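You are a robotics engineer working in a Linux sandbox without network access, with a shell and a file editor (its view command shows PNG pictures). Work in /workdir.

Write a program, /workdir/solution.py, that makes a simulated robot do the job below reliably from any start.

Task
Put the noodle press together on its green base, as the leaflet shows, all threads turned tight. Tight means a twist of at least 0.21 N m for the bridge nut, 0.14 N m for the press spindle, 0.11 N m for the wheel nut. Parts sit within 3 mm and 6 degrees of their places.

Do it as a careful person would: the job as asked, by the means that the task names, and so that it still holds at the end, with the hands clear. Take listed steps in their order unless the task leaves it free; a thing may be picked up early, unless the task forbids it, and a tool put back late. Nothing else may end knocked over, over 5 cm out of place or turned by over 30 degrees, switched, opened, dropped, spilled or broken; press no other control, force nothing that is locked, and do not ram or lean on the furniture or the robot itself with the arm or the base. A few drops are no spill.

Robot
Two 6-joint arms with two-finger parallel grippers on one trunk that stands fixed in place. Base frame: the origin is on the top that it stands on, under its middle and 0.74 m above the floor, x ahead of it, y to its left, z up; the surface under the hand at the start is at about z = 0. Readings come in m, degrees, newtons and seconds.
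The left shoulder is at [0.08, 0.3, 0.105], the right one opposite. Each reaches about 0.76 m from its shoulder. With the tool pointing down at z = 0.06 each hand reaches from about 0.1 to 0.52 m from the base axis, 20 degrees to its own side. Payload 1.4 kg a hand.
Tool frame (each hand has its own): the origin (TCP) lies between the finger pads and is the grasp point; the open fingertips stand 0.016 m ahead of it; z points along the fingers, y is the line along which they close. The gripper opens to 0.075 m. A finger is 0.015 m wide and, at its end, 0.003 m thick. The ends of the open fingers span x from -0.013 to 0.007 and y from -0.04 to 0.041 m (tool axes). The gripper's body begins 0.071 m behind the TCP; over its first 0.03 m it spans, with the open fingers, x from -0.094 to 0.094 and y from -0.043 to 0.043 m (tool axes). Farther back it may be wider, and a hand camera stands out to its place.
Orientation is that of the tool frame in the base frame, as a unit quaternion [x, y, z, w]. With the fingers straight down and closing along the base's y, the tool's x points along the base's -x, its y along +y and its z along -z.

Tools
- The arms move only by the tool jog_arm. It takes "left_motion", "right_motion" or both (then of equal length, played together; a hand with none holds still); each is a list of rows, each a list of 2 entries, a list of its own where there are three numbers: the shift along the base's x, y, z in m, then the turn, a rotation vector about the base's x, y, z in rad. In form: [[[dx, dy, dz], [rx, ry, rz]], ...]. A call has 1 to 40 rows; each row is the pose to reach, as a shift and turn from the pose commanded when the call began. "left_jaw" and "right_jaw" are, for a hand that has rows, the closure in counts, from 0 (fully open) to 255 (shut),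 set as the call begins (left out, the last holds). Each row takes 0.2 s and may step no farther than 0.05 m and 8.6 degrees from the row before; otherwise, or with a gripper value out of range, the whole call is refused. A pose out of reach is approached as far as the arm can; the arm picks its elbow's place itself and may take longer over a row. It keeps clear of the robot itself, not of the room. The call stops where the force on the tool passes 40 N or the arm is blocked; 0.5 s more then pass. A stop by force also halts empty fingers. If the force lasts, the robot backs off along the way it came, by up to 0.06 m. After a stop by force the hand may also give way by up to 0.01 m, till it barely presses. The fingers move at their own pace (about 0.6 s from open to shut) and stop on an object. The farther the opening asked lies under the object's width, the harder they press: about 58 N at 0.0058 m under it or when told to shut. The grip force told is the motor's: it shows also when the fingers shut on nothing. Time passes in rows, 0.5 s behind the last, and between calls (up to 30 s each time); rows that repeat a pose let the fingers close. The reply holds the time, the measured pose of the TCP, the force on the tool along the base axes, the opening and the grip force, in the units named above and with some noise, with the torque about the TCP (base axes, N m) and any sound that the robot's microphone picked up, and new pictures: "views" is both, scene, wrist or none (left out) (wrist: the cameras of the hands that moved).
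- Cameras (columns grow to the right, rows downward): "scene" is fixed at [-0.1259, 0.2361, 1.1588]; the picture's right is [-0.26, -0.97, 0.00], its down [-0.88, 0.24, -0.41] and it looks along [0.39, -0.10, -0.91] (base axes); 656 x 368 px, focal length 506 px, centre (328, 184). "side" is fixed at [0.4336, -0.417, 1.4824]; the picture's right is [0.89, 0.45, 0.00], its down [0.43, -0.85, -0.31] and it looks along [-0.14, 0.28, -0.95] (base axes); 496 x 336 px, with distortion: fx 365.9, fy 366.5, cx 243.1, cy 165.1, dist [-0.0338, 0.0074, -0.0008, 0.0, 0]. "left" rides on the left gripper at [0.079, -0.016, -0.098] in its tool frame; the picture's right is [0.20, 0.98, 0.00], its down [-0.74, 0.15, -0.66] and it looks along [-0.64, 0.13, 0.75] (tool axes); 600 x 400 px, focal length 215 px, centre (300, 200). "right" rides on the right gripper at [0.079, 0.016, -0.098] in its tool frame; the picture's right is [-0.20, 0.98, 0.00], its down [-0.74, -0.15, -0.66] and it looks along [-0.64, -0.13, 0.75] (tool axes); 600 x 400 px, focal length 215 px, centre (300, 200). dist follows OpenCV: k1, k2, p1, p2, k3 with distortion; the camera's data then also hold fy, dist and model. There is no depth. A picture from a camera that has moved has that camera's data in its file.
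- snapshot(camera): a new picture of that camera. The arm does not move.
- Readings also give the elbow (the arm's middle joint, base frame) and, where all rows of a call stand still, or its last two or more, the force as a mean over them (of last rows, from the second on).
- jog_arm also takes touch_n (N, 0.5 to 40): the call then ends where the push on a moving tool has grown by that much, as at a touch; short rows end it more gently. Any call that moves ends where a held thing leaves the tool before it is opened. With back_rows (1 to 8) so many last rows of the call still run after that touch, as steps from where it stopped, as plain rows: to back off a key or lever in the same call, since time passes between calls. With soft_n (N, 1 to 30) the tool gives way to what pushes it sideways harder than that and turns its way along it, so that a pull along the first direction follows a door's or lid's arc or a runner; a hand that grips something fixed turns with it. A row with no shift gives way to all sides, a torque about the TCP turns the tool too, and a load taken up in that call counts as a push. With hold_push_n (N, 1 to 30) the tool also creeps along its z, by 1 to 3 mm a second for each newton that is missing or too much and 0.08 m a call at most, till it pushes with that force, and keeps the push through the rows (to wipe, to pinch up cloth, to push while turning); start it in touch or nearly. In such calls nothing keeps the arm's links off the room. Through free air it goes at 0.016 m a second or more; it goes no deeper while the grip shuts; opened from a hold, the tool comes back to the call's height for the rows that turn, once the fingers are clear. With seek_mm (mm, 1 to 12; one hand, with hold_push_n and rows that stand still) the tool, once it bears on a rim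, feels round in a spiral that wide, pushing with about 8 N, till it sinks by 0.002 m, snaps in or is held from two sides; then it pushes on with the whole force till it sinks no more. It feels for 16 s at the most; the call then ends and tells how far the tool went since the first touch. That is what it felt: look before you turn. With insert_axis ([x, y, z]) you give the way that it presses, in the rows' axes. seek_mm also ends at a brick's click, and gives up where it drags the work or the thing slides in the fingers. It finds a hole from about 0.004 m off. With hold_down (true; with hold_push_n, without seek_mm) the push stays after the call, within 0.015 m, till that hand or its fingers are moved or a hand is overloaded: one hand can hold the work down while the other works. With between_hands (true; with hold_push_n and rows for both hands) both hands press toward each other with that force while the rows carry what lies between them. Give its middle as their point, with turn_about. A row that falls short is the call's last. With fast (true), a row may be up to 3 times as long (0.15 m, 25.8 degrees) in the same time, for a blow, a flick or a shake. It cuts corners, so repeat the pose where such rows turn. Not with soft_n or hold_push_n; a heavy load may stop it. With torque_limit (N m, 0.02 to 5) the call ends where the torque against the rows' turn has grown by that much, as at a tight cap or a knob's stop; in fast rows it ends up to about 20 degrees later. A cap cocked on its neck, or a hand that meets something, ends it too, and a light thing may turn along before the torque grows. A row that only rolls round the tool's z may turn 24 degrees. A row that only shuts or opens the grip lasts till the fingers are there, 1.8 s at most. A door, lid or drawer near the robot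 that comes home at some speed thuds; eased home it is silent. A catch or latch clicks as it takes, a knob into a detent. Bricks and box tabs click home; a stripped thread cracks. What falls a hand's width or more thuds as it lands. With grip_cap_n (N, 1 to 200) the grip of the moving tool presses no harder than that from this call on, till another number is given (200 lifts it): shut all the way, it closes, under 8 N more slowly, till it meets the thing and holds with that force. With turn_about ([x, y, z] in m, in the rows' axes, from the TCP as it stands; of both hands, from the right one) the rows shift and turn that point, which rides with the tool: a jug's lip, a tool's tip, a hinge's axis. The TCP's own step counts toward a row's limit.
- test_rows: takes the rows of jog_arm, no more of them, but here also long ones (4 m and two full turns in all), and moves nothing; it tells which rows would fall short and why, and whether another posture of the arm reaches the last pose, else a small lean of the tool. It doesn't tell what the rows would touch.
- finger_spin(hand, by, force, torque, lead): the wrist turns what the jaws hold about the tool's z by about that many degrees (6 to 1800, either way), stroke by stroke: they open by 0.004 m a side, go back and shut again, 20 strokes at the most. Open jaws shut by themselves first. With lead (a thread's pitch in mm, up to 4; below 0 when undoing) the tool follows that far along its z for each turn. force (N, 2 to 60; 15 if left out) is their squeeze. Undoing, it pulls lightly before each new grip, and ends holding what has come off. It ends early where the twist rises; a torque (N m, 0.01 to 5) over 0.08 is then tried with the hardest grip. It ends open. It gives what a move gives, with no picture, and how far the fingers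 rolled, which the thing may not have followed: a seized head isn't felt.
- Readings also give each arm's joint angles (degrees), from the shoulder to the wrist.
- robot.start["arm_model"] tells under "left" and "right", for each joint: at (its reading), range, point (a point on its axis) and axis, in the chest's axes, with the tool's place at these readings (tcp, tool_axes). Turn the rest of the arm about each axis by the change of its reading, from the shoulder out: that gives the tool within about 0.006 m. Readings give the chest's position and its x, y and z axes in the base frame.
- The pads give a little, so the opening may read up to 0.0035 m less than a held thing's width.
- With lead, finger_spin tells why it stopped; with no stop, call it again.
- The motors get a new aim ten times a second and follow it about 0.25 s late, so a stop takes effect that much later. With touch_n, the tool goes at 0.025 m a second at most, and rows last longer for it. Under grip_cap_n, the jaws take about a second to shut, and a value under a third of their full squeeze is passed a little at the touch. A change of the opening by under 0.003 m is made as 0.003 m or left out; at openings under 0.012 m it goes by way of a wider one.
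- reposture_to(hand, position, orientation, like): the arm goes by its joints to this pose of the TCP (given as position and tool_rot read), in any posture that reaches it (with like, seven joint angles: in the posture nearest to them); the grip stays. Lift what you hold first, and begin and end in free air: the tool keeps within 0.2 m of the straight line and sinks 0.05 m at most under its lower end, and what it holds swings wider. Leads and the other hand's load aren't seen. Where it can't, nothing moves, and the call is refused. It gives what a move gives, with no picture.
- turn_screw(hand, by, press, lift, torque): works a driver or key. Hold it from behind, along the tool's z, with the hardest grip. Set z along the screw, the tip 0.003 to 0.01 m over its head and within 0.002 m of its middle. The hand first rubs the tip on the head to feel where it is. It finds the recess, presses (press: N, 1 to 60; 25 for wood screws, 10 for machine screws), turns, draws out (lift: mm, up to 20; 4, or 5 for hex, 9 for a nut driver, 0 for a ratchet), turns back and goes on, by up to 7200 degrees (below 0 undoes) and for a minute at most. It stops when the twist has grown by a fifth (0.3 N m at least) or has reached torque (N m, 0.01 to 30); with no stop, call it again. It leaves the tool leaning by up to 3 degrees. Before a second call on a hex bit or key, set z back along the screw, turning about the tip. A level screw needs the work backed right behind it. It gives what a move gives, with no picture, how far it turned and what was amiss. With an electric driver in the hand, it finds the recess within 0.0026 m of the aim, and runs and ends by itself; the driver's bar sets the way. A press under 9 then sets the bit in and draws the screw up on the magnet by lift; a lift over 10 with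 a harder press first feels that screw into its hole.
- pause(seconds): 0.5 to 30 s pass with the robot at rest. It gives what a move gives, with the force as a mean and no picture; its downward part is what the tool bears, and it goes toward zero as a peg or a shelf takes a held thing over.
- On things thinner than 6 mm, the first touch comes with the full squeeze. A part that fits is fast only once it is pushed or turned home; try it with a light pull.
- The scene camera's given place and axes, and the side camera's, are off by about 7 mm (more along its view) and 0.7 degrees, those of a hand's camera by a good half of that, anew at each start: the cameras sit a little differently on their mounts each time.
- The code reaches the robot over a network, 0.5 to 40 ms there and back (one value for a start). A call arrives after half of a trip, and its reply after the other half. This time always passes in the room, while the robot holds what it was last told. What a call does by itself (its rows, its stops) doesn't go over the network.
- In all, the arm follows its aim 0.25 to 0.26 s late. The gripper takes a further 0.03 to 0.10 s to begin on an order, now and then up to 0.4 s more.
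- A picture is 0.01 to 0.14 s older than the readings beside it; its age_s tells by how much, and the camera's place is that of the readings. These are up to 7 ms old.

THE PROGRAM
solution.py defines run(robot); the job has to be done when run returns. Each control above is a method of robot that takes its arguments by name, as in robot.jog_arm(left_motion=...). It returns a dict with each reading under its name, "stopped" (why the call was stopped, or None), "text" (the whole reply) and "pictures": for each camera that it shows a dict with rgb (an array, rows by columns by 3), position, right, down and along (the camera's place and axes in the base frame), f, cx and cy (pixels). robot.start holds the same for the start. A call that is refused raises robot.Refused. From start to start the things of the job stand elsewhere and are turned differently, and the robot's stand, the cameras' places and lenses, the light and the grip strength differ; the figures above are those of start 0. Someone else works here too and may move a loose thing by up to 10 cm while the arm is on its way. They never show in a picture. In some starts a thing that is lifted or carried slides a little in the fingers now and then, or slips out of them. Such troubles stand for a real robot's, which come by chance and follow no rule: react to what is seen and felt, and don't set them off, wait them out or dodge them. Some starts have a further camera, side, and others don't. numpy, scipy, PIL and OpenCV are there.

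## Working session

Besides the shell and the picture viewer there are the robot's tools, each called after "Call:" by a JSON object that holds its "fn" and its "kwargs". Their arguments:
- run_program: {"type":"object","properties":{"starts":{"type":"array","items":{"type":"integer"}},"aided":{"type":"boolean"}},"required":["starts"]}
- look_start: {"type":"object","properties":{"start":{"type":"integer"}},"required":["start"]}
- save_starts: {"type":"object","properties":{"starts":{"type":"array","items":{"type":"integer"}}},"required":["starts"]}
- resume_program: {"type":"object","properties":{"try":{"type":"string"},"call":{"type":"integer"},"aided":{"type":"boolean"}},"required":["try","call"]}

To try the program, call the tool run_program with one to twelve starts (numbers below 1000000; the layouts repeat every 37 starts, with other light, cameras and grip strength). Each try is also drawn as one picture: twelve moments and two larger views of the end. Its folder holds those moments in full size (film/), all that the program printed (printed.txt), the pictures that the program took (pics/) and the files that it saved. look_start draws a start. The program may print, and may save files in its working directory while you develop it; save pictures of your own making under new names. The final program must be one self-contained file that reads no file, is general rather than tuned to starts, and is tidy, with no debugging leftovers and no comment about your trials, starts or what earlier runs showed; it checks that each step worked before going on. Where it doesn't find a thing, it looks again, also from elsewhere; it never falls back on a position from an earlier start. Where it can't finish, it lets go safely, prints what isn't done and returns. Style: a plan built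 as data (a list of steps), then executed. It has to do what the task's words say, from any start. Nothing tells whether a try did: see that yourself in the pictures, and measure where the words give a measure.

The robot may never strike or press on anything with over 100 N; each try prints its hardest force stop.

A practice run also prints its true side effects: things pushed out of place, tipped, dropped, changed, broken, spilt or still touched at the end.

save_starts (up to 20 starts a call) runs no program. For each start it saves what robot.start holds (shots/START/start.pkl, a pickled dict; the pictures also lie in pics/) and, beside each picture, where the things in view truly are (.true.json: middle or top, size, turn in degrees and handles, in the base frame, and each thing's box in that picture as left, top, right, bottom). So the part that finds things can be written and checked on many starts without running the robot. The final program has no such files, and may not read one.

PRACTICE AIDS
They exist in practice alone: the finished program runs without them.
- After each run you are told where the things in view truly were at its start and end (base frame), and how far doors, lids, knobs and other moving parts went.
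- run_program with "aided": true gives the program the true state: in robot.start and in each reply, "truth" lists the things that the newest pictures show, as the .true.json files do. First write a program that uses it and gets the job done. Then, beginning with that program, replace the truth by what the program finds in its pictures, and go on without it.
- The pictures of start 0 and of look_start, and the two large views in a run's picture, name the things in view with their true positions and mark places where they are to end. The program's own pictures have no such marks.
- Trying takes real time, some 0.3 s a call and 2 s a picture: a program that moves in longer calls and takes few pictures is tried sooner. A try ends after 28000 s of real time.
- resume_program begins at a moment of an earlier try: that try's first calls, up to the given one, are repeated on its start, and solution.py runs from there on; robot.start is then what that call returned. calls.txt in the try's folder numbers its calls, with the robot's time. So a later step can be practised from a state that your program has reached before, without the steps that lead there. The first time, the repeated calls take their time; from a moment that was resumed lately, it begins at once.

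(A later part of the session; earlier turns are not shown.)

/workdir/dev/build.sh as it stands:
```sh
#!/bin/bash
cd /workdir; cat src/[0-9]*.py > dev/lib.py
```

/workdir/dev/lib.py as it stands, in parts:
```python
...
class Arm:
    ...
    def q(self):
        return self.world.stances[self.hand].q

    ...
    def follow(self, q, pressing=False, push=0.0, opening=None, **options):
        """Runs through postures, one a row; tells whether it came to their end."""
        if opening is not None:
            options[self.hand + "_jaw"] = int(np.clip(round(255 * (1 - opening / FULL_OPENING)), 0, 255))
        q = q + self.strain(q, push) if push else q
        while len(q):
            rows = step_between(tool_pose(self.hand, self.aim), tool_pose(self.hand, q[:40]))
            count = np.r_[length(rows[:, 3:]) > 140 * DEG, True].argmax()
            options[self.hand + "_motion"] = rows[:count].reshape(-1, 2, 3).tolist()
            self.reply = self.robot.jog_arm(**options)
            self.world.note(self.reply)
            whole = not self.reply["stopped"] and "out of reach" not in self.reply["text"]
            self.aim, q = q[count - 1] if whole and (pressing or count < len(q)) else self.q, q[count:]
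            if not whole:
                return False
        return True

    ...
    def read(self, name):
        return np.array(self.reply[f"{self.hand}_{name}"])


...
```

```bash
cd /workdir; cat src/40_find* src/50_motion*
```

```text
# ---------------------------------------------------------------- finding things

Sighting = namedtuple("Sighting", "view kind pixel point pose overlap")
STOCK = {"base": 1, "barrel yoke": 1, "press bridge": 1, "hand wheel": 1, "dough barrel": 1, "noodle die": 1,
         "wooden plunger": 1, "wooden block": 1, "tall pillar": 2, "short pillar": 2, "wheel nut": 1,
         "bridge nut": 2, "thrust pad": 1, "drip pan": 1, "noodle sieve": 1, "press spindle": 1}


def paints_of(kind):
    return frozenset(piece.colour for piece in SHAPES[kind]) - SHINY


def piece_corners(piece):
    angles = np.arange(16) * np.pi / 8
    rim = (np.array([(1, 1), (1, -1), (-1, 1), (-1, -1)]) * piece.half if piece.half
           else piece.radius * np.c_[np.cos(angles), np.sin(angles)]) + [piece.x, 0]
    return np.vstack([np.c_[rim, np.full(len(rim), height)] for height in (piece.low, piece.high)])


@lru_cache(None)
def corners_of(kind):
    """Points that span a thing's painted pieces."""
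    return np.vstack([piece_corners(piece) for piece in SHAPES[kind] if piece.colour in paints_of(kind)])


def blobs(view, paints):
    """Convex outlines of the patches of some colours that the view shows whole."""
    smooth = cv2.GaussianBlur(view.rgb, (0, 0), 0.7)
    mask = ((sum(likeness(colour, smooth) for colour in paints) > 0.5) & (view.open > 1.5)).astype(np.uint8)
    mask = cv2.morphologyEx(mask, cv2.MORPH_CLOSE, np.ones((3, 3), np.uint8))
    outlines = []
    for contour in cv2.findContours(mask, cv2.RETR_EXTERNAL, cv2.CHAIN_APPROX_NONE)[0]:
        if cv2.contourArea(contour) > 12 and view.is_open(contour[:, 0], 2.9).mean() > 0.85:
            outlines.append(cv2.convexHull(np.float32(contour + [[0.5, -0.4], [-0.4, 0.5], [1.4, 0.5], [0.5, 1.4]]).reshape(-1, 2)))
    return outlines


def centroid(outline):
    moments = cv2.moments(outline)
    return np.array([moments["m10"], moments["m01"]]) / max(moments["m00"], 1e-9)


def on_plane(camera, rays, height):
    """Where rays (camera's frame) meet a level plane."""
    rays = rays @ np.swapaxes(camera[..., :3, :3], -1, -2)
    eye = camera[..., None, :3, 3]
    return eye + rays * ((height - eye[..., 2]) / np.minimum(rays[..., 2], -1e-3))[..., None]


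def sightings(world, view, kinds, least_overlap):
    """Every way to explain one of the view's patches as a thing resting on the table."""
    camera, found = world.camera_at(view)[0], []
    for paints in dict.fromkeys(filter(None, map(paints_of, kinds))):
        for outline, kind in product(blobs(view, paints), [kind for kind in kinds if paints_of(kind) == paints]):
            corners, pixel, yaw = corners_of(kind), centroid(outline), 0.0
            height = corners[:, 2].max() / 2
            spot = on_plane(camera, view.rays(pixel[None]), height)[0]
            if length(spot[:2] - [0.35, 0]) > 0.9 or length(spot - camera[:3, 3]) > 3 * camera[2, 3]:
                continue
            if SHAPES[kind][0].half:
                _, sides, angle = cv2.minAreaRect(np.float32(on_plane(camera, view.rays(outline[:, 0]), height)[:, :2]))
                yaw = (angle + 90 * (sides[0] < sides[1])) * DEG
            pose = shift(*spot[:2]) @ turn(2, yaw)
            for _ in range(2):
                drawn = cv2.convexHull(np.float32(view.project(carry(inverse(camera) @ pose, corners))))
                pose[:3, 3] += spot - on_plane(camera, view.rays(centroid(drawn)[None]), height)[0]
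            shared = cv2.intersectConvexConvex(outline, drawn)[0]
            overlap = shared / (cv2.contourArea(outline) + cv2.contourArea(drawn) - shared)
            if overlap > least_overlap:
                found.append(Sighting(view, kind, pixel, carry(inverse(pose), spot[None])[0], pose, overlap))
    return found


def guess_wrist(world, hand, own, others):
    """Sets an arm's errors to the wrist offsets under which the sightings agree best."""
    offsets = np.mgrid[-10:10.1:1.0, -7:7.1:1.0, -10.5:10.6:1.5].reshape(3, -1).T * DEG
    doubt = arm_doubt(hand)
    errors = offsets @ np.linalg.solve(doubt[3:6, 3:6], doubt[3:6])
    cameras = {view: true_links(hand, view.stances[hand].q, errors)[-1] @ world.mount(hand)
               for view in {sighting.view for sighting in own}}
    spots = [on_plane(cameras[s.view], s.view.rays(s.pixel[None]), s.point[2])[:, 0] for s in own]
    spots += [carry(s.pose, s.point[None]) for s in others]
    score = -0.1 * ((offsets / ARM_SPREAD[3:6]) ** 2).sum(1)
    for (i, first), (j, second) in product(enumerate(own), enumerate(own + others)):
        if i < j and first.kind == second.kind and first.view is not second.view:
            score += first.overlap * second.overlap / (1 + (length(spots[i] - spots[j]) / 0.015) ** 2)
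    world.belief.mean[world.belief.index["arm", hand]] = errors[score.argmax()]


def agreeing_groups(found, radius):
    """Groups of sightings of one thing, the best first; a patch counts only once."""
    groups = []
    while found:
        spots, kinds = np.array([s.pose[:2, 3] for s in found]), np.array([s.kind for s in found])
        closeness = np.maximum(1 - (length(spots[:, None] - spots) / radius) ** 2, 0) * (kinds[:, None] == kinds)
        best = closeness[np.argmax(closeness @ np.array([s.overlap for s in found]) ** 4)]
        groups.append([s for s, close in zip(found, best) if close > 0])
        used = {(s.view, tuple(s.pixel)) for s in groups[-1]}
        found = [s for s in found if (s.view, tuple(s.pixel)) not in used]
    return groups


def missing(world, kind):
    return sum(thing.kind == kind for thing in world.things) < STOCK[kind]


def has_room(world, kind, pose):
    middle = carry(pose, bounding_ball(kind)[0][None])
    return all(piece_distance(piece, carry(inverse(world.pose(thing)), middle)) > 0.008
               for thing in world.things for piece in SHAPES[thing.kind])


def resting_spread(kind, millimetres, degrees):
    return spread_of([millimetres, millimetres, 0.05], [0.03, 0.03, degrees if SHAPES[kind][0].half else 0.03])


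def map_table(world, views):
    """Calibrates the arms and finds the coloured things, all from a round of views."""
    for hand in SIDE:
        world.fit_mount([view for view in views if view.camera == hand])
    start = world.belief.mean.copy()
    found = {view: sightings(world, view, STOCK, 0.55) for view in views}
    trusted = set(world.mounts) - set(SIDE)
    for hand in 2 * sorted(SIDE, key=lambda hand: -sum(len(found[view]) for view in views if view.camera == hand)):
        guess_wrist(world, hand, [s for view in views if view.camera == hand for s in found[view]],
                    [s for view in views if view.camera in trusted - {hand} for s in found[view]])
        found.update({view: sightings(world, view, STOCK, 0.62) for view in views if view.camera == hand})
        trusted.add(hand)
    matches = []
    groups = agreeing_groups([s for view in views for s in found[view]], 0.03)
    for group in sorted(groups, key=lambda group: colour_of(group[0].kind) != "green"):
        kind = group[0].kind
        if len(group) >= 3 and missing(world, kind) and has_room(world, kind, group[0].pose):
            thing = world.add(kind, max(group, key=lambda s: s.overlap).pose, resting_spread(kind, 30, 4))
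            matches += [Match(s.view, thing, np.tile(s.point, (2, 1)), np.eye(2), s.pixel, np.full(2, 0.04), None)
                        for s in group]
    prior = world.prior()
    prior[0][:len(start)] = start
    world.adjust(prior, matches, 5.0)
    return world.fit(views, prior=prior), prior


def find_leaflet(world, views, base):
    """The leaflet leans behind the base; it is where the views show dense print."""
    pose = world.pose(base)
    behind = pose @ turn(2, np.pi / 2 * np.sign(pose[0, 1]))
    back, aside, yaw = np.mgrid[0.15:0.31:0.008, -0.16:0.161:0.01, -16:16.1:2].reshape(3, -1)
    poses = behind @ shift(back, aside, 0.004) @ turn(2, yaw * DEG) @ turn(1, -60 * DEG)
    face = [(up, side, 0) for up in (0.03, 0.1, 0.17, 0.24) for side in (-0.185, -0.09, 0, 0.09, 0.185)]
    frame = [(-0.02, side, 0) for _, side, _ in face[:5]] + [(up, side, 0) for up, _, _ in face[::5] for side in (-0.23, 0.23)]
    score, seen = 0.0, 0.5
    for view in views:
        grey = view.rgb.mean(2)
        ink = cv2.morphologyEx(grey, cv2.MORPH_BLACKHAT, np.ones((7, 7), np.uint8)) > 0.2
        ink = cv2.morphologyEx(np.float32(ink), cv2.MORPH_CLOSE, np.ones((15, 15), np.uint8))
        pixels = view.project(carry(inverse(world.camera_at(view)[0]) @ poses, np.array(face + frame)))
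        shown = view.is_open(pixels)
        score = score + ((sample(cv2.GaussianBlur(ink, (0, 0), 3), pixels) - 0.3) * shown) @ np.r_[np.ones(len(face)), -np.ones(len(frame))]
    return world.add("leaflet", poses[score.argmax()], spread_of(1, 1))


GRID = 2 * MM


def unexplained(world, view, camera):
    """Pixels that show neither the robot, nor a known thing, nor anything colourful."""
    rgb = cv2.blur(view.rgb, (5, 5))
    taken = np.uint8((rgb.min(2) < 0.72 * rgb.max(2)) | (view.open < 2))
    for thing in world.things:
        for piece in SHAPES[thing.kind]:
            corners = carry(inverse(camera) @ world.thing_at(thing, view.stances)[0], piece_corners(piece))
            if (corners[:, 2] > 0.02).any():
                cv2.fillConvexPoly(taken, cv2.convexHull(np.int32(view.project(corners[corners[:, 2] > 0.02]))), 1)
    return np.float32(1 - cv2.dilate(taken, np.ones((7, 7), np.uint8)))


def level_map(world, views, spots, feature):
    """A feature of the views, averaged over them on a level grid of spots."""
    total, weights = 0.0, 1.0
    for view in views:
        camera = world.camera_at(view)[0]
        seen = carry(inverse(camera), spots)
        pixels = view.project(seen)
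        coarse = spots[::4, ::4]
        hidden = balls_hide(world.robot_balls(view), camera[:3, 3], coarse.reshape(-1, 3)).reshape(coarse.shape[:2])
        weight = (sample(unexplained(world, view, camera), pixels) * cv2.resize(np.float32(~hidden), spots.shape[1::-1])
                  * (seen[..., 2] > 0.02) * (view.focal[0] / 200) * camera[2, 3] ** 2 / length(seen) ** 3)
        total, weights = total + weight * feature(view.rgb.mean(2), pixels), weights + weight
    return total / weights


def ridges(grey, pixels):
    raised = cv2.morphologyEx(cv2.GaussianBlur(grey, (0, 0), 0.6), cv2.MORPH_TOPHAT, np.ones((5, 5), np.uint8))
    return sample(raised**2 / (raised**2 + 0.05**2), pixels)


def edge_directions(grey, pixels):
    """Edges as complex numbers whose angle is twice that of their normal."""
    slopes = np.gradient(cv2.GaussianBlur(sample(grey, pixels), (0, 0), 0.6))
    slope = slopes[0] + 1j * slopes[1]
    return slope**2 / (np.abs(slope) ** 2 + 0.04**2)


def lying_pose(kind, x, y, yaw):
    """A round thing on its side, with its middle at (x, y) and its top toward the yaw."""
    return (shift(x, y, max(piece.radius for piece in SHAPES[kind])) @ turn(2, yaw) @ turn(1, np.pi / 2)
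            @ shift(*-bounding_ball(kind)[0]))


def find_shiny(world, views, kind, middle=(0.38, 0.0), reach=(0.52, 0.85)):
    """The likeliest pose of a steel thing near a place on the table, and its score."""
    x, y = np.mgrid[middle[0] - reach[0]:middle[0] + reach[0]:GRID, middle[1] - reach[1]:middle[1] + reach[1]:GRID]
    cells, piece = np.moveaxis(np.mgrid[-30:31, -30:31], 0, -1) * GRID, SHAPES[kind][0]
    if piece.colour == "rim":
        field = level_map(world, views, np.dstack([x, y, 0 * x + piece.high]), ridges)
        off = (length(cells) - (piece.radius + piece.bore) / 2) / (2.5 * MM)
        ring = (1 - off**2) * np.exp(-off**2 / 2)
        trials = [(cv2.filter2D(field, -1, ring / ring.clip(0).sum()), np.eye(4))]
    else:
        field, trials = level_map(world, views, np.dstack([x, y, 0 * x + 0.013]), edge_directions), []
        for yaw in np.arange(36) * 10 * DEG:
            pose = lying_pose(kind, 0, 0, yaw)
            local = carry(inverse(pose), np.dstack([cells, np.full(cells.shape[:2], 0.013)]))
            inside = ramp(np.min([piece_distance(piece, local) for piece in SHAPES[kind]], 0), GRID / 2, -GRID / 2)
            slopes = np.gradient(cv2.GaussianBlur(inside, (0, 0), 0.8))
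            stencil = (slopes[0] + 1j * slopes[1]) ** 2
            stencil /= np.abs(stencil).sum()
            trials.append((sum(cv2.filter2D(np.float32(part(field)), -1, part(stencil) - cv2.GaussianBlur(part(stencil), (0, 0), 8))
                               for part in (np.real, np.imag)), pose))
    score, pose = max(trials, key=lambda trial: trial[0].max())
    return shift(x.flat[score.argmax()], y.flat[score.argmax()]) @ pose, score


# ---------------------------------------------------------------- free space and ways through it

class Trouble(Exception):
    """Something did not go as planned."""


AMPLE = 0.04


@lru_cache(None)
def body_balls(kind):
    """Points all through a thing, as balls without size."""
    points = []
    for piece in SHAPES[kind]:
        if piece.half:
            section = list(product(*(np.linspace(-half, half, int(half / 0.008) + 2) for half in piece.half)))
        else:
            section = [radius * np.array([np.cos(angle), np.sin(angle)]) for radius in np.arange(piece.radius, 0, -0.018)
                       for angle in np.linspace(0, 2 * np.pi, int(radius / 0.003) + 5, endpoint=False)]
        heights = np.linspace(piece.low, piece.high, int((piece.high - piece.low) / 0.02) + 2)
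        points += [(*spot, height, 0) for spot in section for height in heights]
    return np.array(points)


def gaps_between(balls, others):
    """Distances between the surfaces of each ball and each other ball."""
    first, second = balls[..., :3], np.swapaxes(others[..., :3], -1, -2)
    square = (first**2).sum(-1, keepdims=True) - 2 * first @ second + (second**2).sum(-2, keepdims=True)
    return np.sqrt(np.maximum(square, 0)) - balls[..., 3:] - others[..., None, :, 3]


class Space:
    """The room that one arm has, with its jaws at some opening and perhaps a load (kind, pose in the tool)."""

    def __init__(self, world, hand, opening, load=None, without=(), other_q=None):
        self.hand, self.error, other = hand, world.belief["arm", hand], OTHER[hand]
        self.carried = hand_balls(hand, opening)
        self.fingers = slice(len(self.carried) - 2 * len(FINGER_BALLS), len(self.carried))
        if load:
            self.carried = np.vstack([self.carried, place_balls(load[1], body_balls(load[0]))])
        things = [(thing.kind, world.pose(thing)) for thing in world.things if thing.holder != hand and thing not in without]
        self.obstacles = [(SHAPES[kind], inverse(pose)) for kind, pose in things]
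        self.bounds = np.float32([place_balls(pose, np.r_[bounding_ball(kind)][None])[0] for kind, pose in things])
        links = true_links(other, world.stances[other].q if other_q is None else other_q, world.belief["arm", other])
        moving = np.concatenate([arm_balls(links), place_balls(links[-1], HAND_HULL)], -2).reshape(-1, 4)
        self.robot = np.float32(np.vstack([MAST_BALLS, foot_balls(hand), foot_balls(other), moving]))

    def joints(self, poses):
        return true_joints(self.hand, poses, self.error)

    def room(self, q):
        """For rows of joint angles, the least distance to anything (AMPLE at most)."""
        if len(q) > 400:
            return np.concatenate([self.room(q[i:i + 400]) for i in range(0, len(q), 400)])
        links = true_links(self.hand, q, self.error)
        arm, carried = np.float32(arm_balls(links)), np.float32(place_balls(links[-1], self.carried))
        balls = np.concatenate([carried, arm[:, 3:]], 1).reshape(-1, 4)
        gaps = np.minimum(balls[:, 2] - balls[:, 3], gaps_between(balls, self.robot).min(-1))
        for (pieces, into), near in zip(self.obstacles, gaps_between(self.bounds, balls) < AMPLE):
            if near.any():
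                local = carry(into, balls[near, :3])
                gaps[near] = np.min([gaps[near]] + [piece_distance(piece, local) - balls[near, 3] for piece in pieces], 0)
        gaps = gaps.reshape(len(q), len(self.carried) + arm.shape[1] - 3) - 3 * MM
        gaps[:, self.fingers] += 7 * MM
        own = gaps_between(carried[:, ::2], arm[:, :11]).min((1, 2))
        wrist_out = carry(inverse(links[0]), links[4][:, None, :3, 3])[:, 0, 0] - 0.05
        return np.min([gaps.min(1), own, wrist_out], 0).clip(None, AMPLE)

    def ease(self, poses):
        """For tool poses: 1 where they are comfortable, 0 or less where they can't be taken."""
        q = self.joints(poses.reshape(-1, 4, 4))
        ease = np.minimum((joint_leeway(q) - 2.5 * DEG) / (6 * DEG), 1)
        ease[ease > 0] = np.minimum(ease[ease > 0], (self.room(q[ease > 0]) - 2 * MM) / (4 * MM))
        return ease.reshape(poses.shape[:-2])

    def way(self, start, goal):
        """Postures between which the arm can move straight in its joints."""
        ends = np.array([start, goal])
        rooms, random = self.room(ends), np.random.default_rng(0)
        for margin, tries in ((0.025, 120), (0.014, 400), (0.007, 1200)):

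            def reach(first, last):
                q = np.linspace(first, last, int(joint_travel(last - first) / margin) + 2)
                wanted = np.minimum(margin, (rooms - 1.5 * MM + 0.15 * joint_travel(q[:, None] - ends)).min(1))
                for i in range(0, len(q), 16):
                    blocked = np.flatnonzero(self.room(q[i:i + 16]) < wanted[i:i + 16])
                    if len(blocked):
                        return q[max(i + blocked[0] - 2, 0)]
                return last

            way = connect(start, goal, reach, tries, random)
            if way:
                return shorten(way, reach)
        raise Trouble("there is no free way for the arm")


def joint_travel(change):
    """About how far any point of the arm moves for a change of its joints."""
    return length(change * [0.5, 0.5, 0.45, 0.27, 0.2, 0.14])


def connect(start, goal, reach, tries, random):
    """Grows a tree of postures from either end till they meet."""
    if reach(start, goal) is goal:
        return [start, goal]
    trees = [[start]], [[goal]]

    def grow(tree, target):
        branch = tree[joint_travel(np.array([branch[-1] for branch in tree]) - target).argmin()]
        end = reach(branch[-1], target)
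        if joint_travel(end - branch[-1]) > 0:
            tree.append(branch + [end])
        return end

    for attempt in range(tries):
        own, other = trees[attempt % 2], trees[1 - attempt % 2]
        upward = np.array([0, -0.5, -0.3, 0, 0, 0]) + random.normal(size=6) * [0.4, 0.3, 0.3, 0.4, 0.4, 0.6]
        target = own[random.integers(len(own))][-1] + random.uniform(0.1, 1) * upward
        end = grow(own, np.clip(target, JOINT_LOW + 4 * DEG, JOINT_HIGH - 4 * DEG))
        if own[-1][-1] is end and grow(other, end) is end:
            return trees[0][-1] + trees[1][-1][-2::-1]
    return None


def shorten(way, reach):
    for _ in range(2 if len(way) > 2 else 0):
        rest = [q for first, last in zip(way, way[1:]) for q in np.linspace(first, last, 4)[1:]]
        way = way[:1]
        while rest:
            farthest = next((i for i in range(len(rest) - 1, 0, -1) if reach(way[-1], rest[i]) is rest[i]), 0)
            way, rest = way + [rest[farthest]], rest[farthest + 1:]
    return way


# ---------------------------------------------------------------- moving an arm

def paced(hand, q, speed):
    """Rows along a finely given path that start and end gently."""
    poses = tool_pose(hand, q)
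    steps = step_between(poses[:-1], poses[1:])
    rows = np.max([length(steps[:, :3]) / 0.045, length(steps[:, 3:]) / (8 * DEG),
                   np.abs(np.diff(q, axis=0)).max(1) / (12 * DEG)], 0) / speed
    done = np.r_[0, np.cumsum(rows + 1e-9)]
    shares = np.r_[0.3, 0.7, np.ones(int(done[-1])), 0.6, 0.25] if done[-1] > 0.4 else np.ones(1)
    return np.array([np.interp(np.cumsum(shares) / shares.sum() * done[-1], done, joint) for joint in q.T]).T


class Arm:
    """Moves one arm in true coordinates.  Its aim is the posture it would have if nothing held it back."""

    def __init__(self, robot, world, hand):
        self.robot, self.world, self.hand = robot, world, hand
        self.aim, self.reply, self.held = self.q, robot.start, None

    @property
    def q(self):
        return self.world.stances[self.hand].q

    @property
    def opening(self):
        return self.world.stances[self.hand].opening

    @property
    def pose(self):
        return self.world.tool(self.hand)

    @property
    def aimed_pose(self):
        return self.world.arm_at(self.hand, self.aim + self.world.belief[self.world.stances[self.hand]])[0]

    def joints(self, poses):
        belief = self.world.belief
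        return true_joints(self.hand, poses, belief["arm", self.hand]) - belief[self.world.stances[self.hand]]

    def space(self, without=()):
        load = self.held and (self.held.kind, self.world.local(self.held))
        return Space(self.world, self.hand, self.opening, load, without)

    def strain(self, q, push):
        """How far beyond each posture the soft joints must aim for the tool to push down with that force."""
        slopes = [(tool_pose(self.hand, q + step) - tool_pose(self.hand, q))[:, 2, 3] for step in np.eye(6) * 1e-4]
        return -push * 1e4 * np.transpose(slopes) / JOINT_STIFFNESS

    def follow(self, q, pressing=False, push=0.0, opening=None, **options):
        """Runs through postures, one a row; tells whether it came to their end."""
        if opening is not None:
            options[self.hand + "_jaw"] = int(np.clip(round(255 * (1 - opening / FULL_OPENING)), 0, 255))
        q = q + self.strain(q, push) if push else q
        while len(q):
            rows = step_between(tool_pose(self.hand, self.aim), tool_pose(self.hand, q[:40]))
            count = np.r_[length(rows[:, 3:]) > 140 * DEG, True].argmax()
            options[self.hand + "_motion"] = rows[:count].reshape(-1, 2, 3).tolist()
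            self.reply = self.robot.jog_arm(**options)
            self.world.note(self.reply)
            whole = not self.reply["stopped"] and "out of reach" not in self.reply["text"]
            self.aim, q = q[count - 1] if pressing and whole else self.q, q[count:]
            if not whole:
                return False
        return True

    def glide(self, pose, speed=0.6, **options):
        """Moves the tool in a straight line."""
        start = self.aimed_pose
        q = self.joints(nudged(start, np.linspace(0, 1, 30)[:, None] * step_between(start, pose)))
        return self.follow(paced(self.hand, q, speed), **options)

    def nudge(self, offset, speed=0.35):
        """Shifts the aim of a tool that may be touching something."""
        return self.glide(shift(*offset) @ self.aimed_pose, speed, pressing=True)

    def travel(self, goal, **options):
        """Moves to a posture round whatever is in the way."""
        way = self.space().way(self.aim, goal)
        rows = [paced(self.hand, np.linspace(first, last, 40), 0.8 if self.held else 1.0) for first, last in zip(way, way[1:])]
        if not self.follow(np.vstack(rows), **options):
            raise Trouble("the arm was stopped on its way")

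    def settle(self, pose, within=0.7 * MM, tries=4):
        """Makes up for the joints' friction till the tool is at the pose."""
        for _ in range(tries):
            miss = step_between(self.pose, pose)
            if length(miss[:3] * [1, 1, 0.6]) < within and length(miss[3:]) < 0.7 * DEG:
                break
            self.glide(pose)

    def stay(self, rows=1, **options):
        return self.follow(np.tile(self.aim, (rows, 1)), **{"pressing": True, **options})

    def read(self, name):
        return np.array(self.reply[f"{self.hand}_{name}"])
```

```bash
cd /workdir; cat src/60_plan* src/70_job*
```

```text
# ---------------------------------------------------------------- choosing hand and grip

Hold = namedtuple("Hold", "pose width opening merit pinched")
Transfer = namedtuple("Transfer", "hand hold spin goal")


def holds(width, opening, low, tilts, radius=0.0, azimuths=(0,), merit=0.0, flat=False):
    """Ways to hold a thing (mm, degrees), with the best tilt first.

    The fingertips reach down to low.  They close on the thing's axis, or on a wall at that radius.
    """
    found = []
    for (rank, tilt), azimuth, side in product(enumerate(tilts), azimuths, (1, -1) if radius else (1,)):
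        tool = turn(1, np.pi - tilt * DEG) @ shift(z=-6 * MM)
        depth = -carry(tool, FINGER[2:5] * MM)[:, 2].min()
        middle = turn(2, azimuth * DEG) @ shift(0, side * radius * MM, low * MM + depth)
        pinched = carry(middle, np.array([(0, 0, 1), (0, 0, -1), (1, 0, 0), (-1, 0, 0)][:4 if flat or radius else 2]) * 8 * MM)
        found.append(Hold(middle @ tool, width * MM, opening * MM, merit - 0.08 * rank, pinched))
    return found


HOLDS = {
    "drip pan": holds(2.4, 18, 6, (15, 0, 30, -15, 45), radius=50.4),
    "noodle sieve": holds(2.6, 18, 15, (15, 0, 30, -15, 45), radius=46),
    "short pillar": holds(23, 40, 34, (61, 58, 64, 40, 20, 0, -20)),
    "tall pillar": holds(23, 40, 48, (45, 55, 35, 65, 20, 0, -20)),
    "barrel yoke": holds(67, 75, 2.5, (30, 40, 20, 0, -20), azimuths=(42, -42, 0)),
    "noodle die": holds(54.6, 68, 6.5, (15, 30, 0, 45, -20)),
    "dough barrel": holds(53, 72, 28, (30, 45, 15, 0, 55, -20)),
    "wooden plunger": holds(40, 58, 63, (35, 45, 25, 60, 10, -10)),
    "thrust pad": holds(19.4, 34, 9.5, (30, 40, 20, 50, 0, -20)),
    "press bridge": holds(30, 48, 3, (30, 40, 20, 0, -20), flat=True)
    + holds(26, 44, 16, (30, 40, 50, 20, 0), azimuths=(30, 60, 90, -30, -60), merit=-0.4),
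    "bridge nut": holds(28, 44, 4, (42, 35, 46, 25, 0, -20)),
    "press spindle": holds(26, 42, 31, (65, 55, 75, 45, 90, 35, 105, -60, -45, -75, -90)),
    "hand wheel": holds(9.5, 22, 2.5, (35, 42, 25, 0, -20), radius=40.7),
    "wheel nut": holds(24, 40, 3, (42, 35, 46, 25, 0, -20)),
}
FOLDS = {"barrel yoke": 2, "press bridge": 2, "hand wheel": 6}
LYING = {"press spindle"}
HOVER = 0.05
PARK = np.array([50, -25, 92, 70, 0, 0]) * DEG


def mirrored(hand, q):
    """A posture given for the left arm, for either arm."""
    return q * [SIDE[hand], 1, 1, 1, SIDE[hand], SIDE[hand]]


def symmetries(kind, steps=36):
    count = FOLDS.get(kind, steps)
    return turn(2, np.arange(count) * 2 * np.pi / count)


def column_ease(space, tools, rise):
    """How easily the tool takes each pose and moves straight up from it."""
    heights = np.linspace(0, rise, int(rise / 0.04) + 2)
    ease = np.where(np.abs(tools[..., 2, 1]) < 0.15, 1.0, 0.0)
    for height in np.roll(heights, 1):
        ease[ease > 0] = np.minimum(ease[ease > 0], space.ease(shift(z=height) @ tools[ease > 0]))
    return ease


def comfort(space, tools, rise):
    """Like column_ease, with a liking for much room and a straight wrist."""
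    ease = column_ease(space, tools, rise)
    q = space.joints(shift(z=0.02) @ tools[ease > 0])
    balls = place_balls(shift(*-arm_root(space.hand)[:2]) @ tools[ease > 0], HAND_HULL)
    from_foot = (piece_distance(SHAPES["foot plate"][0], balls) - balls[..., 3]).min(-1)
    ease[ease > 0] += 0.7 + ramp(from_foot, -0.05, 0.04) + 10 * space.room(q) - 0.25 * q[:, 4] ** 2 - 0.05 * q[:, 5] ** 2
    return np.where(ease > 0, ease, -np.inf)


class Chooser:
    """Works out who takes a thing how, and whether it must be set down on the way."""

    def __init__(self, world, thing):
        self.world, self.thing = world, thing
        self.options = list(product(SIDE, HOLDS[thing.kind]))
        self.spaces = {(hand, opening): Space(world, hand, opening, None, [thing], mirrored(OTHER[hand], PARK))
                       for hand, opening in {(hand, hold.opening) for hand, hold in self.options}}

    def rate(self, option, poses, rise, spins=None):
        """The comfort of a hand and hold, for poses of the thing and each of its symmetries."""
        hand, hold = option
        tools = poses[..., None, :, :] @ (symmetries(self.thing.kind) if spins is None else spins) @ hold.pose
        return comfort(self.spaces[hand, hold.opening], tools, rise) + hold.merit / 2

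    def free_spots(self):
        """Poses on the table with room round them, and how much."""
        kind = self.thing.kind
        yaws = np.arange(0, 360 / FOLDS.get(kind, 1), 30) if kind in FOLDS or kind in LYING else [0]
        x, y, yaw = np.array(list(product(np.arange(0.14, 0.56, 0.04), np.arange(-0.56, 0.57, 0.04), yaws))).T
        spots = lying_pose(kind, x, y, yaw * DEG) if kind in LYING else shift(x, y) @ turn(2, yaw * DEG)
        space = next(iter(self.spaces.values()))
        points = carry(spots, body_balls(kind)[::2, :3])
        room = np.min([piece_distance(piece, carry(into, points)).min(1) for pieces, into in space.obstacles for piece in pieces], 0)
        return spots[room > 0.014], np.minimum(room[room > 0.014], 0.03)

    def choose(self, goal, rise, turning, allowed):
        """The next transfer: to the goal (then its own goal is None), or to a spot on the table."""
        now, spins = self.world.pose(self.thing), symmetries(self.thing.kind)
        takes = np.array([self.rate(option, now, HOVER) for option in self.options])
        puts = np.array([self.rate(option, goal, rise) for option in self.options])
        stroke = (np.array([self.rate(option, goal, rise, spins=symmetries(None)) for option in self.options]) > 0).sum(1) * 10
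        put = puts.max(1) + (np.where(stroke >= 70, (stroke - 110) / 60, -np.inf) if turning else 0)
        spots, room = self.free_spots()
        at_spots = lru_cache(None)(lambda i: self.rate(self.options[i], spots, HOVER, symmetries(self.thing.kind, 12)).max(1))
        while takes.max() > 0 and put.max() > 0:
            take = takes.max(1)
            best, spot = (take + put).argmax(), None
            if min(take[best], put[best]) < 1.5:
                first, second = ({i: np.minimum(at_spots(i), ends[i] + 0.5) + ends[i] for i in self.leaders(ends)} for ends in (take, put))
                total = np.max(list(first.values()), 0) + np.max(list(second.values()), 0) + 30 * room
                if total.max(initial=-np.inf) > 2 * (take[best] + put[best]) + 1.5:
                    best, spot = max(first, key=lambda i: first[i][total.argmax()]), spots[total.argmax()]
                elif take[best] + put[best] < 0:
                    raise Trouble("there is no spot to change the grip at")
            (hand, hold), spin = self.options[best], takes[best].argmax()
            if allowed(hand, hold, now @ spins[spin] @ hold.pose):
                return Transfer(hand, hold, spins[spin], spot)
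            takes[best, spin] = -np.inf
        raise Trouble("neither hand can " + ("take it" if put.max() > 0 else "reach its place"))

    def leaders(self, rates):
        """The three best options of each hand."""
        ranked = [i for i in np.argsort(-rates) if rates[i] > 0]
        return [i for hand in SIDE for i in [i for i in ranked if self.options[i][0] == hand][:3]]


@lru_cache(None)
def stock_postures():
    low, high = np.array([[-100, -60, 35, -30, -72, -110], [130, 50, 150, 82, 72, 110]]) * DEG
    return np.random.default_rng(0).uniform(low, high, (30000, 6))


def viewpoint(world, space, point, elevation, across=None):
    """A posture from which a hand's camera sees the point well, if possible across a direction."""
    q = mirrored(space.hand, stock_postures())
    cameras = tool_pose(space.hand, q + space.error[:6]) @ world.mount(space.hand)
    seen, back = carry(inverse(cameras), point[None])[:, 0], cameras[:, :3, 3] - point
    merit = -10 * np.maximum(length(back), 0.18) - 2.5 * np.abs(np.arcsin(unit(back)[:, 2]) - elevation)
    merit -= 0.6 * joint_travel(q - world.stances[space.hand].q)
    if across is not None:
        merit += 2.5 * np.abs(np.cross(unit(back * [1, 1, 0]), unit(across * [1, 1, 0]))[:, 2])
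    framed = (np.abs(seen[:, 0]) < 0.85 * seen[:, 2]) & (np.abs(seen[:, 1] + 0.5 * seen[:, 2]) < 0.2 * seen[:, 2])
    ranked = np.flatnonzero(framed)[np.argsort(-merit[framed])]
    ranked = ranked[space.room(q[ranked]) > 0.03][:60]
    if not len(ranked):
        raise Trouble("there is no place to look from")
    targets = point + np.array(list(product((-0.012, 0.012), (-0.012, 0.012), (0, 0.02))))
    for i in ranked:
        eye = cameras[i, :3, 3]
        hidden = balls_hide(space.robot, eye, targets + 0.06 * unit(back[i]))
        for pieces, into in space.obstacles:
            local = carry(into, np.vstack([eye, targets + 0.04 * unit(back[i])]))
            hidden |= np.any([piece_entry(piece, local[0], local[1:]) < 1 for piece in pieces], 0)
        merit[i] -= 4 * hidden.mean()
    return q[ranked[merit[ranked].argmax()]]


# ---------------------------------------------------------------- the job

Step = namedtuple("Step", "kind x seat entry torque")
PLAN = [
    Step("drip pan", 0, 18, 22, 0),
    Step("noodle sieve", 0, 21, 35, 0),
    Step("short pillar", ROD_X, 18, 211, 0),
    Step("short pillar", -ROD_X, 18, 211, 0),
    Step("barrel yoke", 0, 73, 211, 0),
    Step("noodle die", 0, 83, 89, 0),
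    Step("dough barrel", 0, 86, 97, 0),
    Step("wooden plunger", 0, 86, 146, 0),
    Step("thrust pad", 0, 158, 165, 0),
    Step("tall pillar", ROD_X, 83, 211, 0),
    Step("tall pillar", -ROD_X, 83, 211, 0),
    Step("press bridge", 0, 183, 211, 0),
    Step("bridge nut", ROD_X, 197, 211, 0.21),
    Step("bridge nut", -ROD_X, 197, 211, 0.21),
    Step("press spindle", 0, 177, 207, 0.14),
    Step("hand wheel", 0, 226, 248, 0),
    Step("wheel nut", 0, 238, 248, 0.11),
]
OUTLOOKS = np.array([[-12, -15, 87, 80, -8, -72], [-2, -22, 99, 78, -33, -99], [54, 6, 84, 73, -53, -106],
                     [89, -20, 108, 81, -64, -104], [58, -18, 94, 81, 21, 72], [1, -24, 104, 81, 42, 104]]) * DEG
SURVEY = [*OUTLOOKS[:4], PARK, *OUTLOOKS[4:], PARK]


class Job:
    def __init__(self, robot):
        self.robot, self.world = robot, World()
        self.world.note(robot.start)
        self.arms = {hand: Arm(robot, self.world, hand) for hand in SIDE}
        self.base = None

    def rise(self, arm):
        """Lifts the tool straight up, leaning it outward as much as the wrist needs."""
        start = arm.pose
        tilts = np.arange(0, 60, 2)[:, None] * DEG * np.r_[0, 0, 0, np.sin(arm.q[0]), -np.cos(arm.q[0]), 0]
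        path = [arm.q]
        for height in np.arange(0.015, 0.28 - start[2, 3], 0.015):
            q = arm.joints(shift(z=height) @ nudged(start, tilts))
            path.append(q[np.minimum(joint_leeway(q), 3 * DEG).argmax()])
        if len(path) > 1:
            arm.follow(paced(arm.hand, np.array(path), 0.5))

    def pictures(self, *arms):
        """New views from the cameras of these arms."""
        reply = self.robot.jog_arm(views="wrist", **{arm.hand + "_motion": [[[0, 0, 0], [0, 0, 0]]] for arm in arms})
        self.world.note(reply)
        return [self.world.view(arm.hand, reply["pictures"][arm.hand]) for arm in arms]

    def overviews(self):
        return [self.world.view(camera, self.robot.snapshot(camera=camera)["pictures"][camera])
                for camera in self.robot.start["pictures"] if camera not in SIDE]

    def gather(self):
        """Adds views of the whole table to the kept ones."""
        for hand, postures in (("left", [PARK]), ("right", SURVEY), ("left", SURVEY)):
            for q in postures:
                self.arms[hand].travel(mirrored(hand, q))
                if q is not PARK:
                    self.world.kept += self.pictures(self.arms[hand])
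        self.world.kept += self.overviews()

    def survey(self):
        world = self.world
        world.kept = [world.view(camera, picture) for camera, picture in self.robot.start["pictures"].items()]
        for arm in self.arms.values():
            self.rise(arm)
        self.gather()
        map_table(world, world.kept)
        self.base = next(thing for thing in world.things if thing.kind == "base")
        find_leaflet(world, world.kept, self.base)
        for kind in ("noodle sieve", "drip pan", "press spindle"):
            world.add(kind, find_shiny(world, world.kept, kind)[0], resting_spread(kind, 2, 5))
        world.kept = []

    def seat_pose(self, step):
        return self.world.pose(self.base) @ shift(step.x * MM, 0, step.seat * MM)

    def look(self, *arms):
        """Fits the world to new pictures from these arms; gives each seen thing's support."""
        return self.study(self.pictures(*arms))

    def study(self, views):
        world = self.world
        for thing in world.things:
            if thing.holder:
                world.loosen(thing, spread_of([0.3, 0.1, 0.3], 0.4), np.zeros(3))
            else:
                world.loosen(thing, resting_spread(thing.kind, 0.3, 0.1))
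        supports = world.supports(world.fit(views))
        for thing in world.things:
            if thing.holder and supports.get(thing, 1) < 0.7:
                down = -world.tool(thing.holder)[2, :3]
                slid = [shift(*down * drop) @ turn(1, angle * DEG) @ world.local(thing) for drop in (0, 0.006) for angle in (0, -12, 12)]
                if world.try_poses(views, thing, slid, spread_of([2.5, 1, 2.5], [2, 4, 2]), supports[thing] + 0.12):
                    supports = world.supports(world.fit(views))
        return supports

    def park(self, arm):
        if joint_travel(arm.q - mirrored(arm.hand, PARK)) > 0.03:
            arm.travel(mirrored(arm.hand, PARK))

    def allowed(self, hand, hold, pose):
        """Whether the robot's own guard lets the tool take the pose."""
        arm = self.arms[hand]
        if min(length(pose[:2, 3] - arm_root(side)[:2]) for side in SIDE) > 0.27 and pose[0, 3] > 0.2:
            return True
        rows = step_between(tool_pose(hand, arm.aim), tool_pose(hand, np.linspace(arm.aim, arm.joints(shift(z=-0.004) @ pose), 40)))
        return not re.search(r"40 \(row", self.robot.test_rows(**{hand + "_motion": rows.reshape(-1, 2, 3).tolist()})["text"])

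    def pick(self, thing, transfer):
        world, arm, hold = self.world, self.arms[transfer.hand], transfer.hold

        def above(height):
            return shift(z=height) @ world.pose(thing) @ transfer.spin @ hold.pose

        self.park(self.arms[OTHER[arm.hand]])
        arm.stay(opening=hold.opening)
        arm.travel(arm.joints(above(HOVER)))
        for height in (0.015, 0.0):
            if self.look(arm).get(thing, 0) < 0.3:
                raise Trouble("it isn't where it was")
            arm.glide(above(height))
        arm.settle(above(0), 1.2 * MM)
        arm.stay(opening=0, grip_cap_n=200)
        if not -5 * MM < arm.opening - hold.width < 3 * MM:
            raise Trouble("the fingers missed it")
        world.hand_over(thing, arm.hand, spread_of(0.1, 0.1))
        world.loosen(thing, spread_of([0.4, 3, 0.4], [2, 0.7, 2]), np.zeros(3))
        world.pinch(thing, carry(transfer.spin, hold.pinched))
        arm.held = thing
        arm.glide(shift(z=HOVER) @ arm.pose, 0.4)
        self.look(arm)
        return arm

    def bring(self, arm, hold, seat, entry, turning):
        """Carries the held thing to just over its entry, where the other hand watches it."""
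        world, thing, watcher = self.world, arm.held, self.arms[OTHER[arm.hand]]
        berth = Berth(world, arm, hold, seat, entry, turning)
        arm.travel(arm.joints(berth.tool(entry + 0.022)))
        passed = arm.joints(berth.tool(np.linspace(0, entry + 0.03, 4)))
        space, mouth = Space(world, watcher.hand, watcher.opening, other_q=passed), (shift(z=entry) @ seat())[:3, 3]
        watcher.travel(viewpoint(world, space, mouth, 20 * DEG, mouth - (arm.pose @ world.mount(arm.hand))[:3, 3]))
        for height in (0.01, 0.004):
            self.look(arm, watcher)
            arm.glide(berth.tool(entry + height))
        arm.settle(berth.tool(entry + 0.003), 0.9 * MM)
        return berth

    def let_go(self, berth):
        world, arm = self.world, berth.arm
        world.hand_over(arm.held, None, spread_of(1, 1))
        arm.held = None
        arm.glide(arm.pose, opening=berth.hold.opening)
        arm.glide(shift(z=0.02) @ arm.pose, 0.4)
        self.look(*self.arms.values())
        arm.glide(shift(z=berth.entry + 0.01) @ arm.pose, 0.6)


class Berth:
    """A place for the thing in an arm's hand: a seat, which is entered from some height above it."""

    def __init__(self, world, arm, hold, seat, entry, turning):
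        self.world, self.arm, self.thing, self.hold, self.seat, self.entry = world, arm, arm.held, hold, seat, entry
        self.yaw, self.last_grip = 0.0, None
        yaws = yaw_of(symmetries(None, 72) if turning else symmetries(self.thing.kind))
        rates = comfort(Space(world, arm.hand, hold.opening), self.tool(0, yaws), entry + 0.022)
        if rates.max() < 0:
            raise Trouble("it can't be set down as it is held")
        self.yaw, free = yaws[rates.argmax()], np.roll(rates > 0, -rates.argmax())
        if turning:
            ahead, behind = free.argmin() - 1, free[::-1].argmin()
            self.yaw, self.stroke = self.yaw + ahead * 5 * DEG, (ahead + behind) * 5 * DEG

    @property
    def grip(self):
        """The tool's pose in the thing's frame."""
        if self.thing.holder:
            self.last_grip = inverse(self.world.local(self.thing))
        return self.last_grip

    def tool(self, height, yaw=0.0):
        """The tool's pose that has the thing at this height over its seat."""
        seat = self.seat()
        return shift(z=height) @ seat @ turn(2, self.yaw + yaw) @ self.grip

    @property
    def offset(self):
        return (self.arm.pose @ inverse(self.grip) - self.seat())[:3, 3]

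    def sink(self, height, within):
        """Lowers the thing toward a height, gently; tells whether it got there."""
        for _ in range(int(max(self.offset[2] - height, 0) / 0.04) + 4):
            if self.offset[2] < height + within:
                return True
            way = self.offset[2] - height
            self.arm.nudge(np.r_[-0.7 * self.offset[:2], -min(way - 0.005, 0.04) if way > 0.016 else -way - 0.5 * MM])
            if self.arm.read("force")[2] > 5.5:
                break
        return self.offset[2] < height + within

    def seek(self):
        self.arm.stay(hold_push_n=6, seek_mm=5, insert_axis=[0, 0, -1], pressing=False)

    def insert(self):
        for height, within in ((max(self.entry - 0.008, 0), 0.002 + 0.002 * (self.entry > 0.008)), (0, 0.001)):
            if not self.sink(height, within) and self.offset[2] > 0.003:
                self.seek()
                self.sink(height, within)
```

```bash
cd /workdir; cat dev/harness.py dev/exp.py dev/lk.py
```

```text
import pickle, sys, os, time, io, traceback
import lib
from lib import *
np.set_printoptions(suppress=True,linewidth=200)
class Rec:
    def __init__(s,robot,n=0): s.robot=robot;s.n=n;s.log=[];s.start=robot.start;s.Refused=robot.Refused;s.truth=robot.start.get('truth');s.last=robot.start
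    def __getattr__(s,name):
        if name.startswith('__'): raise AttributeError(name)
        def call(**k):
            t=time.time();r=getattr(s.robot,name)(**k);s.n+=1;r['wall']=(t,time.time()-t)
            if r.get('pictures') and 'truth' in r: s.truth=r['truth']
            if 'time' in r: s.last=r
            if name=='jog_arm' and extra(r) and not r['pictures']: note(s.n,'!!',extra(r)[:200])
            with open('log.pkl','ab') as f: pickle.dump((s.n,name,k,{a:b for a,b in r.items() if a!='pictures'}),f)
            return r
        return call
class P(pickle.Pickler):
    def persistent_id(s,o): return 'robot' if isinstance(o,Rec) else None
class U(pickle.Unpickler):
    robot=None
    def persistent_load(s,i): return s.robot
def dump(o,f):
    with open(f,'wb') as g: P(g).dump(o)
def undump(f,robot=None):
    u=U(open(f,'rb'));u.robot=robot;return u.load()
def readlog(d):
    f=open(f'/workdir/runs/{d}/log.pkl','rb');o=[]
    while True:
        try:o.append(pickle.load(f))
        except EOFError: return o
def note(*a):
    with open('notes.txt','a') as f: print(*a,file=f)
def mm(v): return (np.asarray(v)*1000).round(1)
def six(s): return np.r_[s[:3]*1000,s[3:]/DEG].round(1)
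def slim(v):
    import copy
    u=copy.copy(v);u.white=np.float32(v.raw.reshape(-1,3).max(0)/v.rgb.reshape(-1,3).max(0));u.rgb=u.open=None;return u
def fat(w,v):
    v.develop(v.white);v.mask_gripper(w.mount(v.camera) if v.camera in SIDE else None);return v
def dumpviews(s,views,name):
    k=s.world.kept;s.world.kept=[];dump((s,[slim(v) for v in views]),name);s.world.kept=k
def loadviews(f):
    j,V=undump(f);return j,[fat(j.world,v) for v in V]
def trace():
    old=Job.study
    def study(s,views):
        n=s.robot.n;dumpviews(s,views,f'look{n:04d}.pkl');f=getattr(s,'focus',None);b=f and s.world.local(f);A=f and f.anchor
        r=old(s,views)
        note(n,'look',''.join(v.camera[0] for v in views),f and f.kind,'sup %.2f'%r.get(f,-1),'base %.2f'%r.get(s.base,-1),f and six(step_between(b,s.world.local(f))),'MOVED' if f and A is not f.anchor else '')
        return r
    Job.study=study
    om=lib.map_table
    def mt(w,V):
        j=Job.__new__(Job);j.world=w;dumpviews(j,V,'survey.pkl');return om(w,V)
    lib.map_table=mt
def save(job,tag):
    dump(job,f'state{job.robot.n:04d}.pkl');note(job.robot.n,'STATE',tag,'t=%.0f'%job.robot.last['time'])
def resume(robot,d,n):
    r=Rec(robot,n);job=undump(f'/workdir/runs/{d}/state{n:04d}.pkl',r);return job
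def tr(job,kind):
    return [(t['centre'],t['tilt'],t['foot_top_z']) for t in (job.robot.truth or []) if t['name']==kind]
def extra(r):
    return ' | '.join(l for l in r['text'].split('\n') if not l.startswith(('time','left_','right_','chest','left joints','right joints')))
def guarded(f):
    def run(robot):
        try: f(robot)
        except Exception: note(traceback.format_exc()[-900:])
    return run
from harness import *
def fetch(job,step):
    w=job.world;turning=bool(step.torque) or step.kind=='hand wheel'
    thing=job.focus=[t for t in w.things if t.kind==step.kind and t not in job.done][0];job.done.append(thing)
    entry=(step.entry-step.seat)*MM
    while True:
        t=time.time();x=Chooser(w,thing).choose(job.seat_pose(step),entry+0.025,turning,job.allowed)
        note('choose',step.kind,x.hand,round(np.degrees(np.arccos(-x.hold.pose[2,2]))),x.goal is not None,round(time.time()-t,1))
        arm=job.pick(thing,x);note('width',arm.opening);save(job,'picked')
        if x.goal is None:
            job.berth=job.bring(arm,x.hold,Seat(job,step),entry,turning);save(job,'brought');return job.berth
        b=job.bring(arm,x.hold,lambda:x.goal,0,False);b.insert();job.let_go(b)
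class Seat:
    def __init__(s,job,step): s.job=job;s.step=step
    def __call__(s): return s.job.seat_pose(s.step)
def steps(job,a,b):
    for step in PLAN[a:b]:
        b=fetch(job,step);b.insert();job.look(*job.arms.values());note('offset',mm(b.offset),b.arm.read('force'))
        if b.offset[2]>0.005: return
        job.let_go(b);note(step.kind,[t for t in tr(job,step.kind) if t[2][0]>0.01],six(step_between(b.seat()@turn(2,yaw_of(inverse(b.seat())@job.world.pose(b.thing))),job.world.pose(b.thing))));save(job,'placed')
    return True
def say(job,b,tag):
    arm=b.arm;r=arm.reply;h=arm.hand;d=step_between(b.tool(0),arm.pose)
    note(job.robot.n,tag,mm(b.offset),(d[3:]/DEG).round(1),r[h+'_force'],r[h+'_torque'],r[h+'_gripper_width'],r[h+'_finger_force'],[(t['foot_top_z'][0],t['yaw'],t['tilt']) for t in r.get('truth',[]) if t['name']==b.thing.kind and length(t['centre']-b.seat()[:3,3])<0.07] if r['pictures'] else '')
def strokes(job,b,n):
    arm=b.arm;h=arm.hand;note('stroke',b.stroke/DEG)
    b.sink(b.entry-0.008,0.001);say(job,b,'down')
    for i in range(n):
        q=paced(h,arm.joints(b.tool(b.offset[2],np.linspace(0,-b.stroke,40))),0.8)
        ok=arm.follow(np.vstack([q[:1],q]),push=3*(i<2),pressing=True,views='wrist',torque_limit=0.3,grip_cap_n=20);say(job,b,'turned')
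        if not ok: save(job,'stopped');arm.stay(3);say(job,b,'after');return
        P=arm.pose;z=b.offset[2]
        if i<2:
            arm.follow(arm.joints(P)[None],push=-3,pressing=True);say(job,b,'pulled')
            if b.offset[2]>z+0.004: return
        arm.glide(P,pressing=True);arm.stay(opening=b.hold.opening,pressing=False)
        arm.follow(paced(h,arm.joints(b.tool(z,np.linspace(-b.stroke,0,40))),1));arm.settle(b.tool(z),1.2*MM,2)
        arm.stay(opening=0,grip_cap_n=20);say(job,b,'shut');save(job,'shut')
        if arm.opening<0.01: return
# lk.py scale cols run:n ...   replays looks and draws them; crop option via env C=x0,y0,x1,y1
import sys; sys.path.insert(0,'/workdir/dev')
from harness import *
from tv import draw,grid
def replay(d,n):
    j,V=loadviews(f'/workdir/runs/{d}/look{int(n.rstrip("+")):04d}.pkl');w=j.world;v=V[n.count('+')]
    j.study(V);return w,v,[w.match(v,t,o) for t,o in w.outlines(v,w.things).items()]
def items(args):
    for a in args:
        if ':' in a: d,a=a.split(':');d=d.replace('.','_start')
        yield d,a
if __name__=='__main__':
    ims=[];sc=float(sys.argv[1]);C=[int(float(x)*sc) for x in os.environ.get('C','0,0,600,400').split(',')]
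    for d,n in items(sys.argv[3:]):
        w,v,ms=replay(d,n)
        if os.environ.get('RAW'): w.things=[];ms=[]
        im=np.ascontiguousarray(draw(w,v,ms,sc,False)[C[1]:C[3],C[0]:C[2]]);cv2.putText(im,d[9:]+':'+n,(4,14),0,.5,(0,255,255));ims.append(im)
    cv2.imwrite('/workdir/v/a.png',grid(ims,int(sys.argv[2])))
```

```bash
cd /workdir; python - <<'E'
f='src/50_motion.py';s=open(f).read()
s=s.replace("self.aim, q = q[count - 1] if pressing and whole else self.q, q[count:]","self.aim, q = q[count - 1] if whole and (pressing or count < len(q)) else self.q, q[count:]")
open(f,'w').write(s)
E
bash dev/build.sh; grep -n "count < len" dev/lib.py; df -h . | tail -1
```

```text
1330:            self.aim, q = q[count - 1] if whole and (pressing or count < len(q)) else self.q, q[count:]
/dev/vda        252G  2.4G   79G   3% /
```

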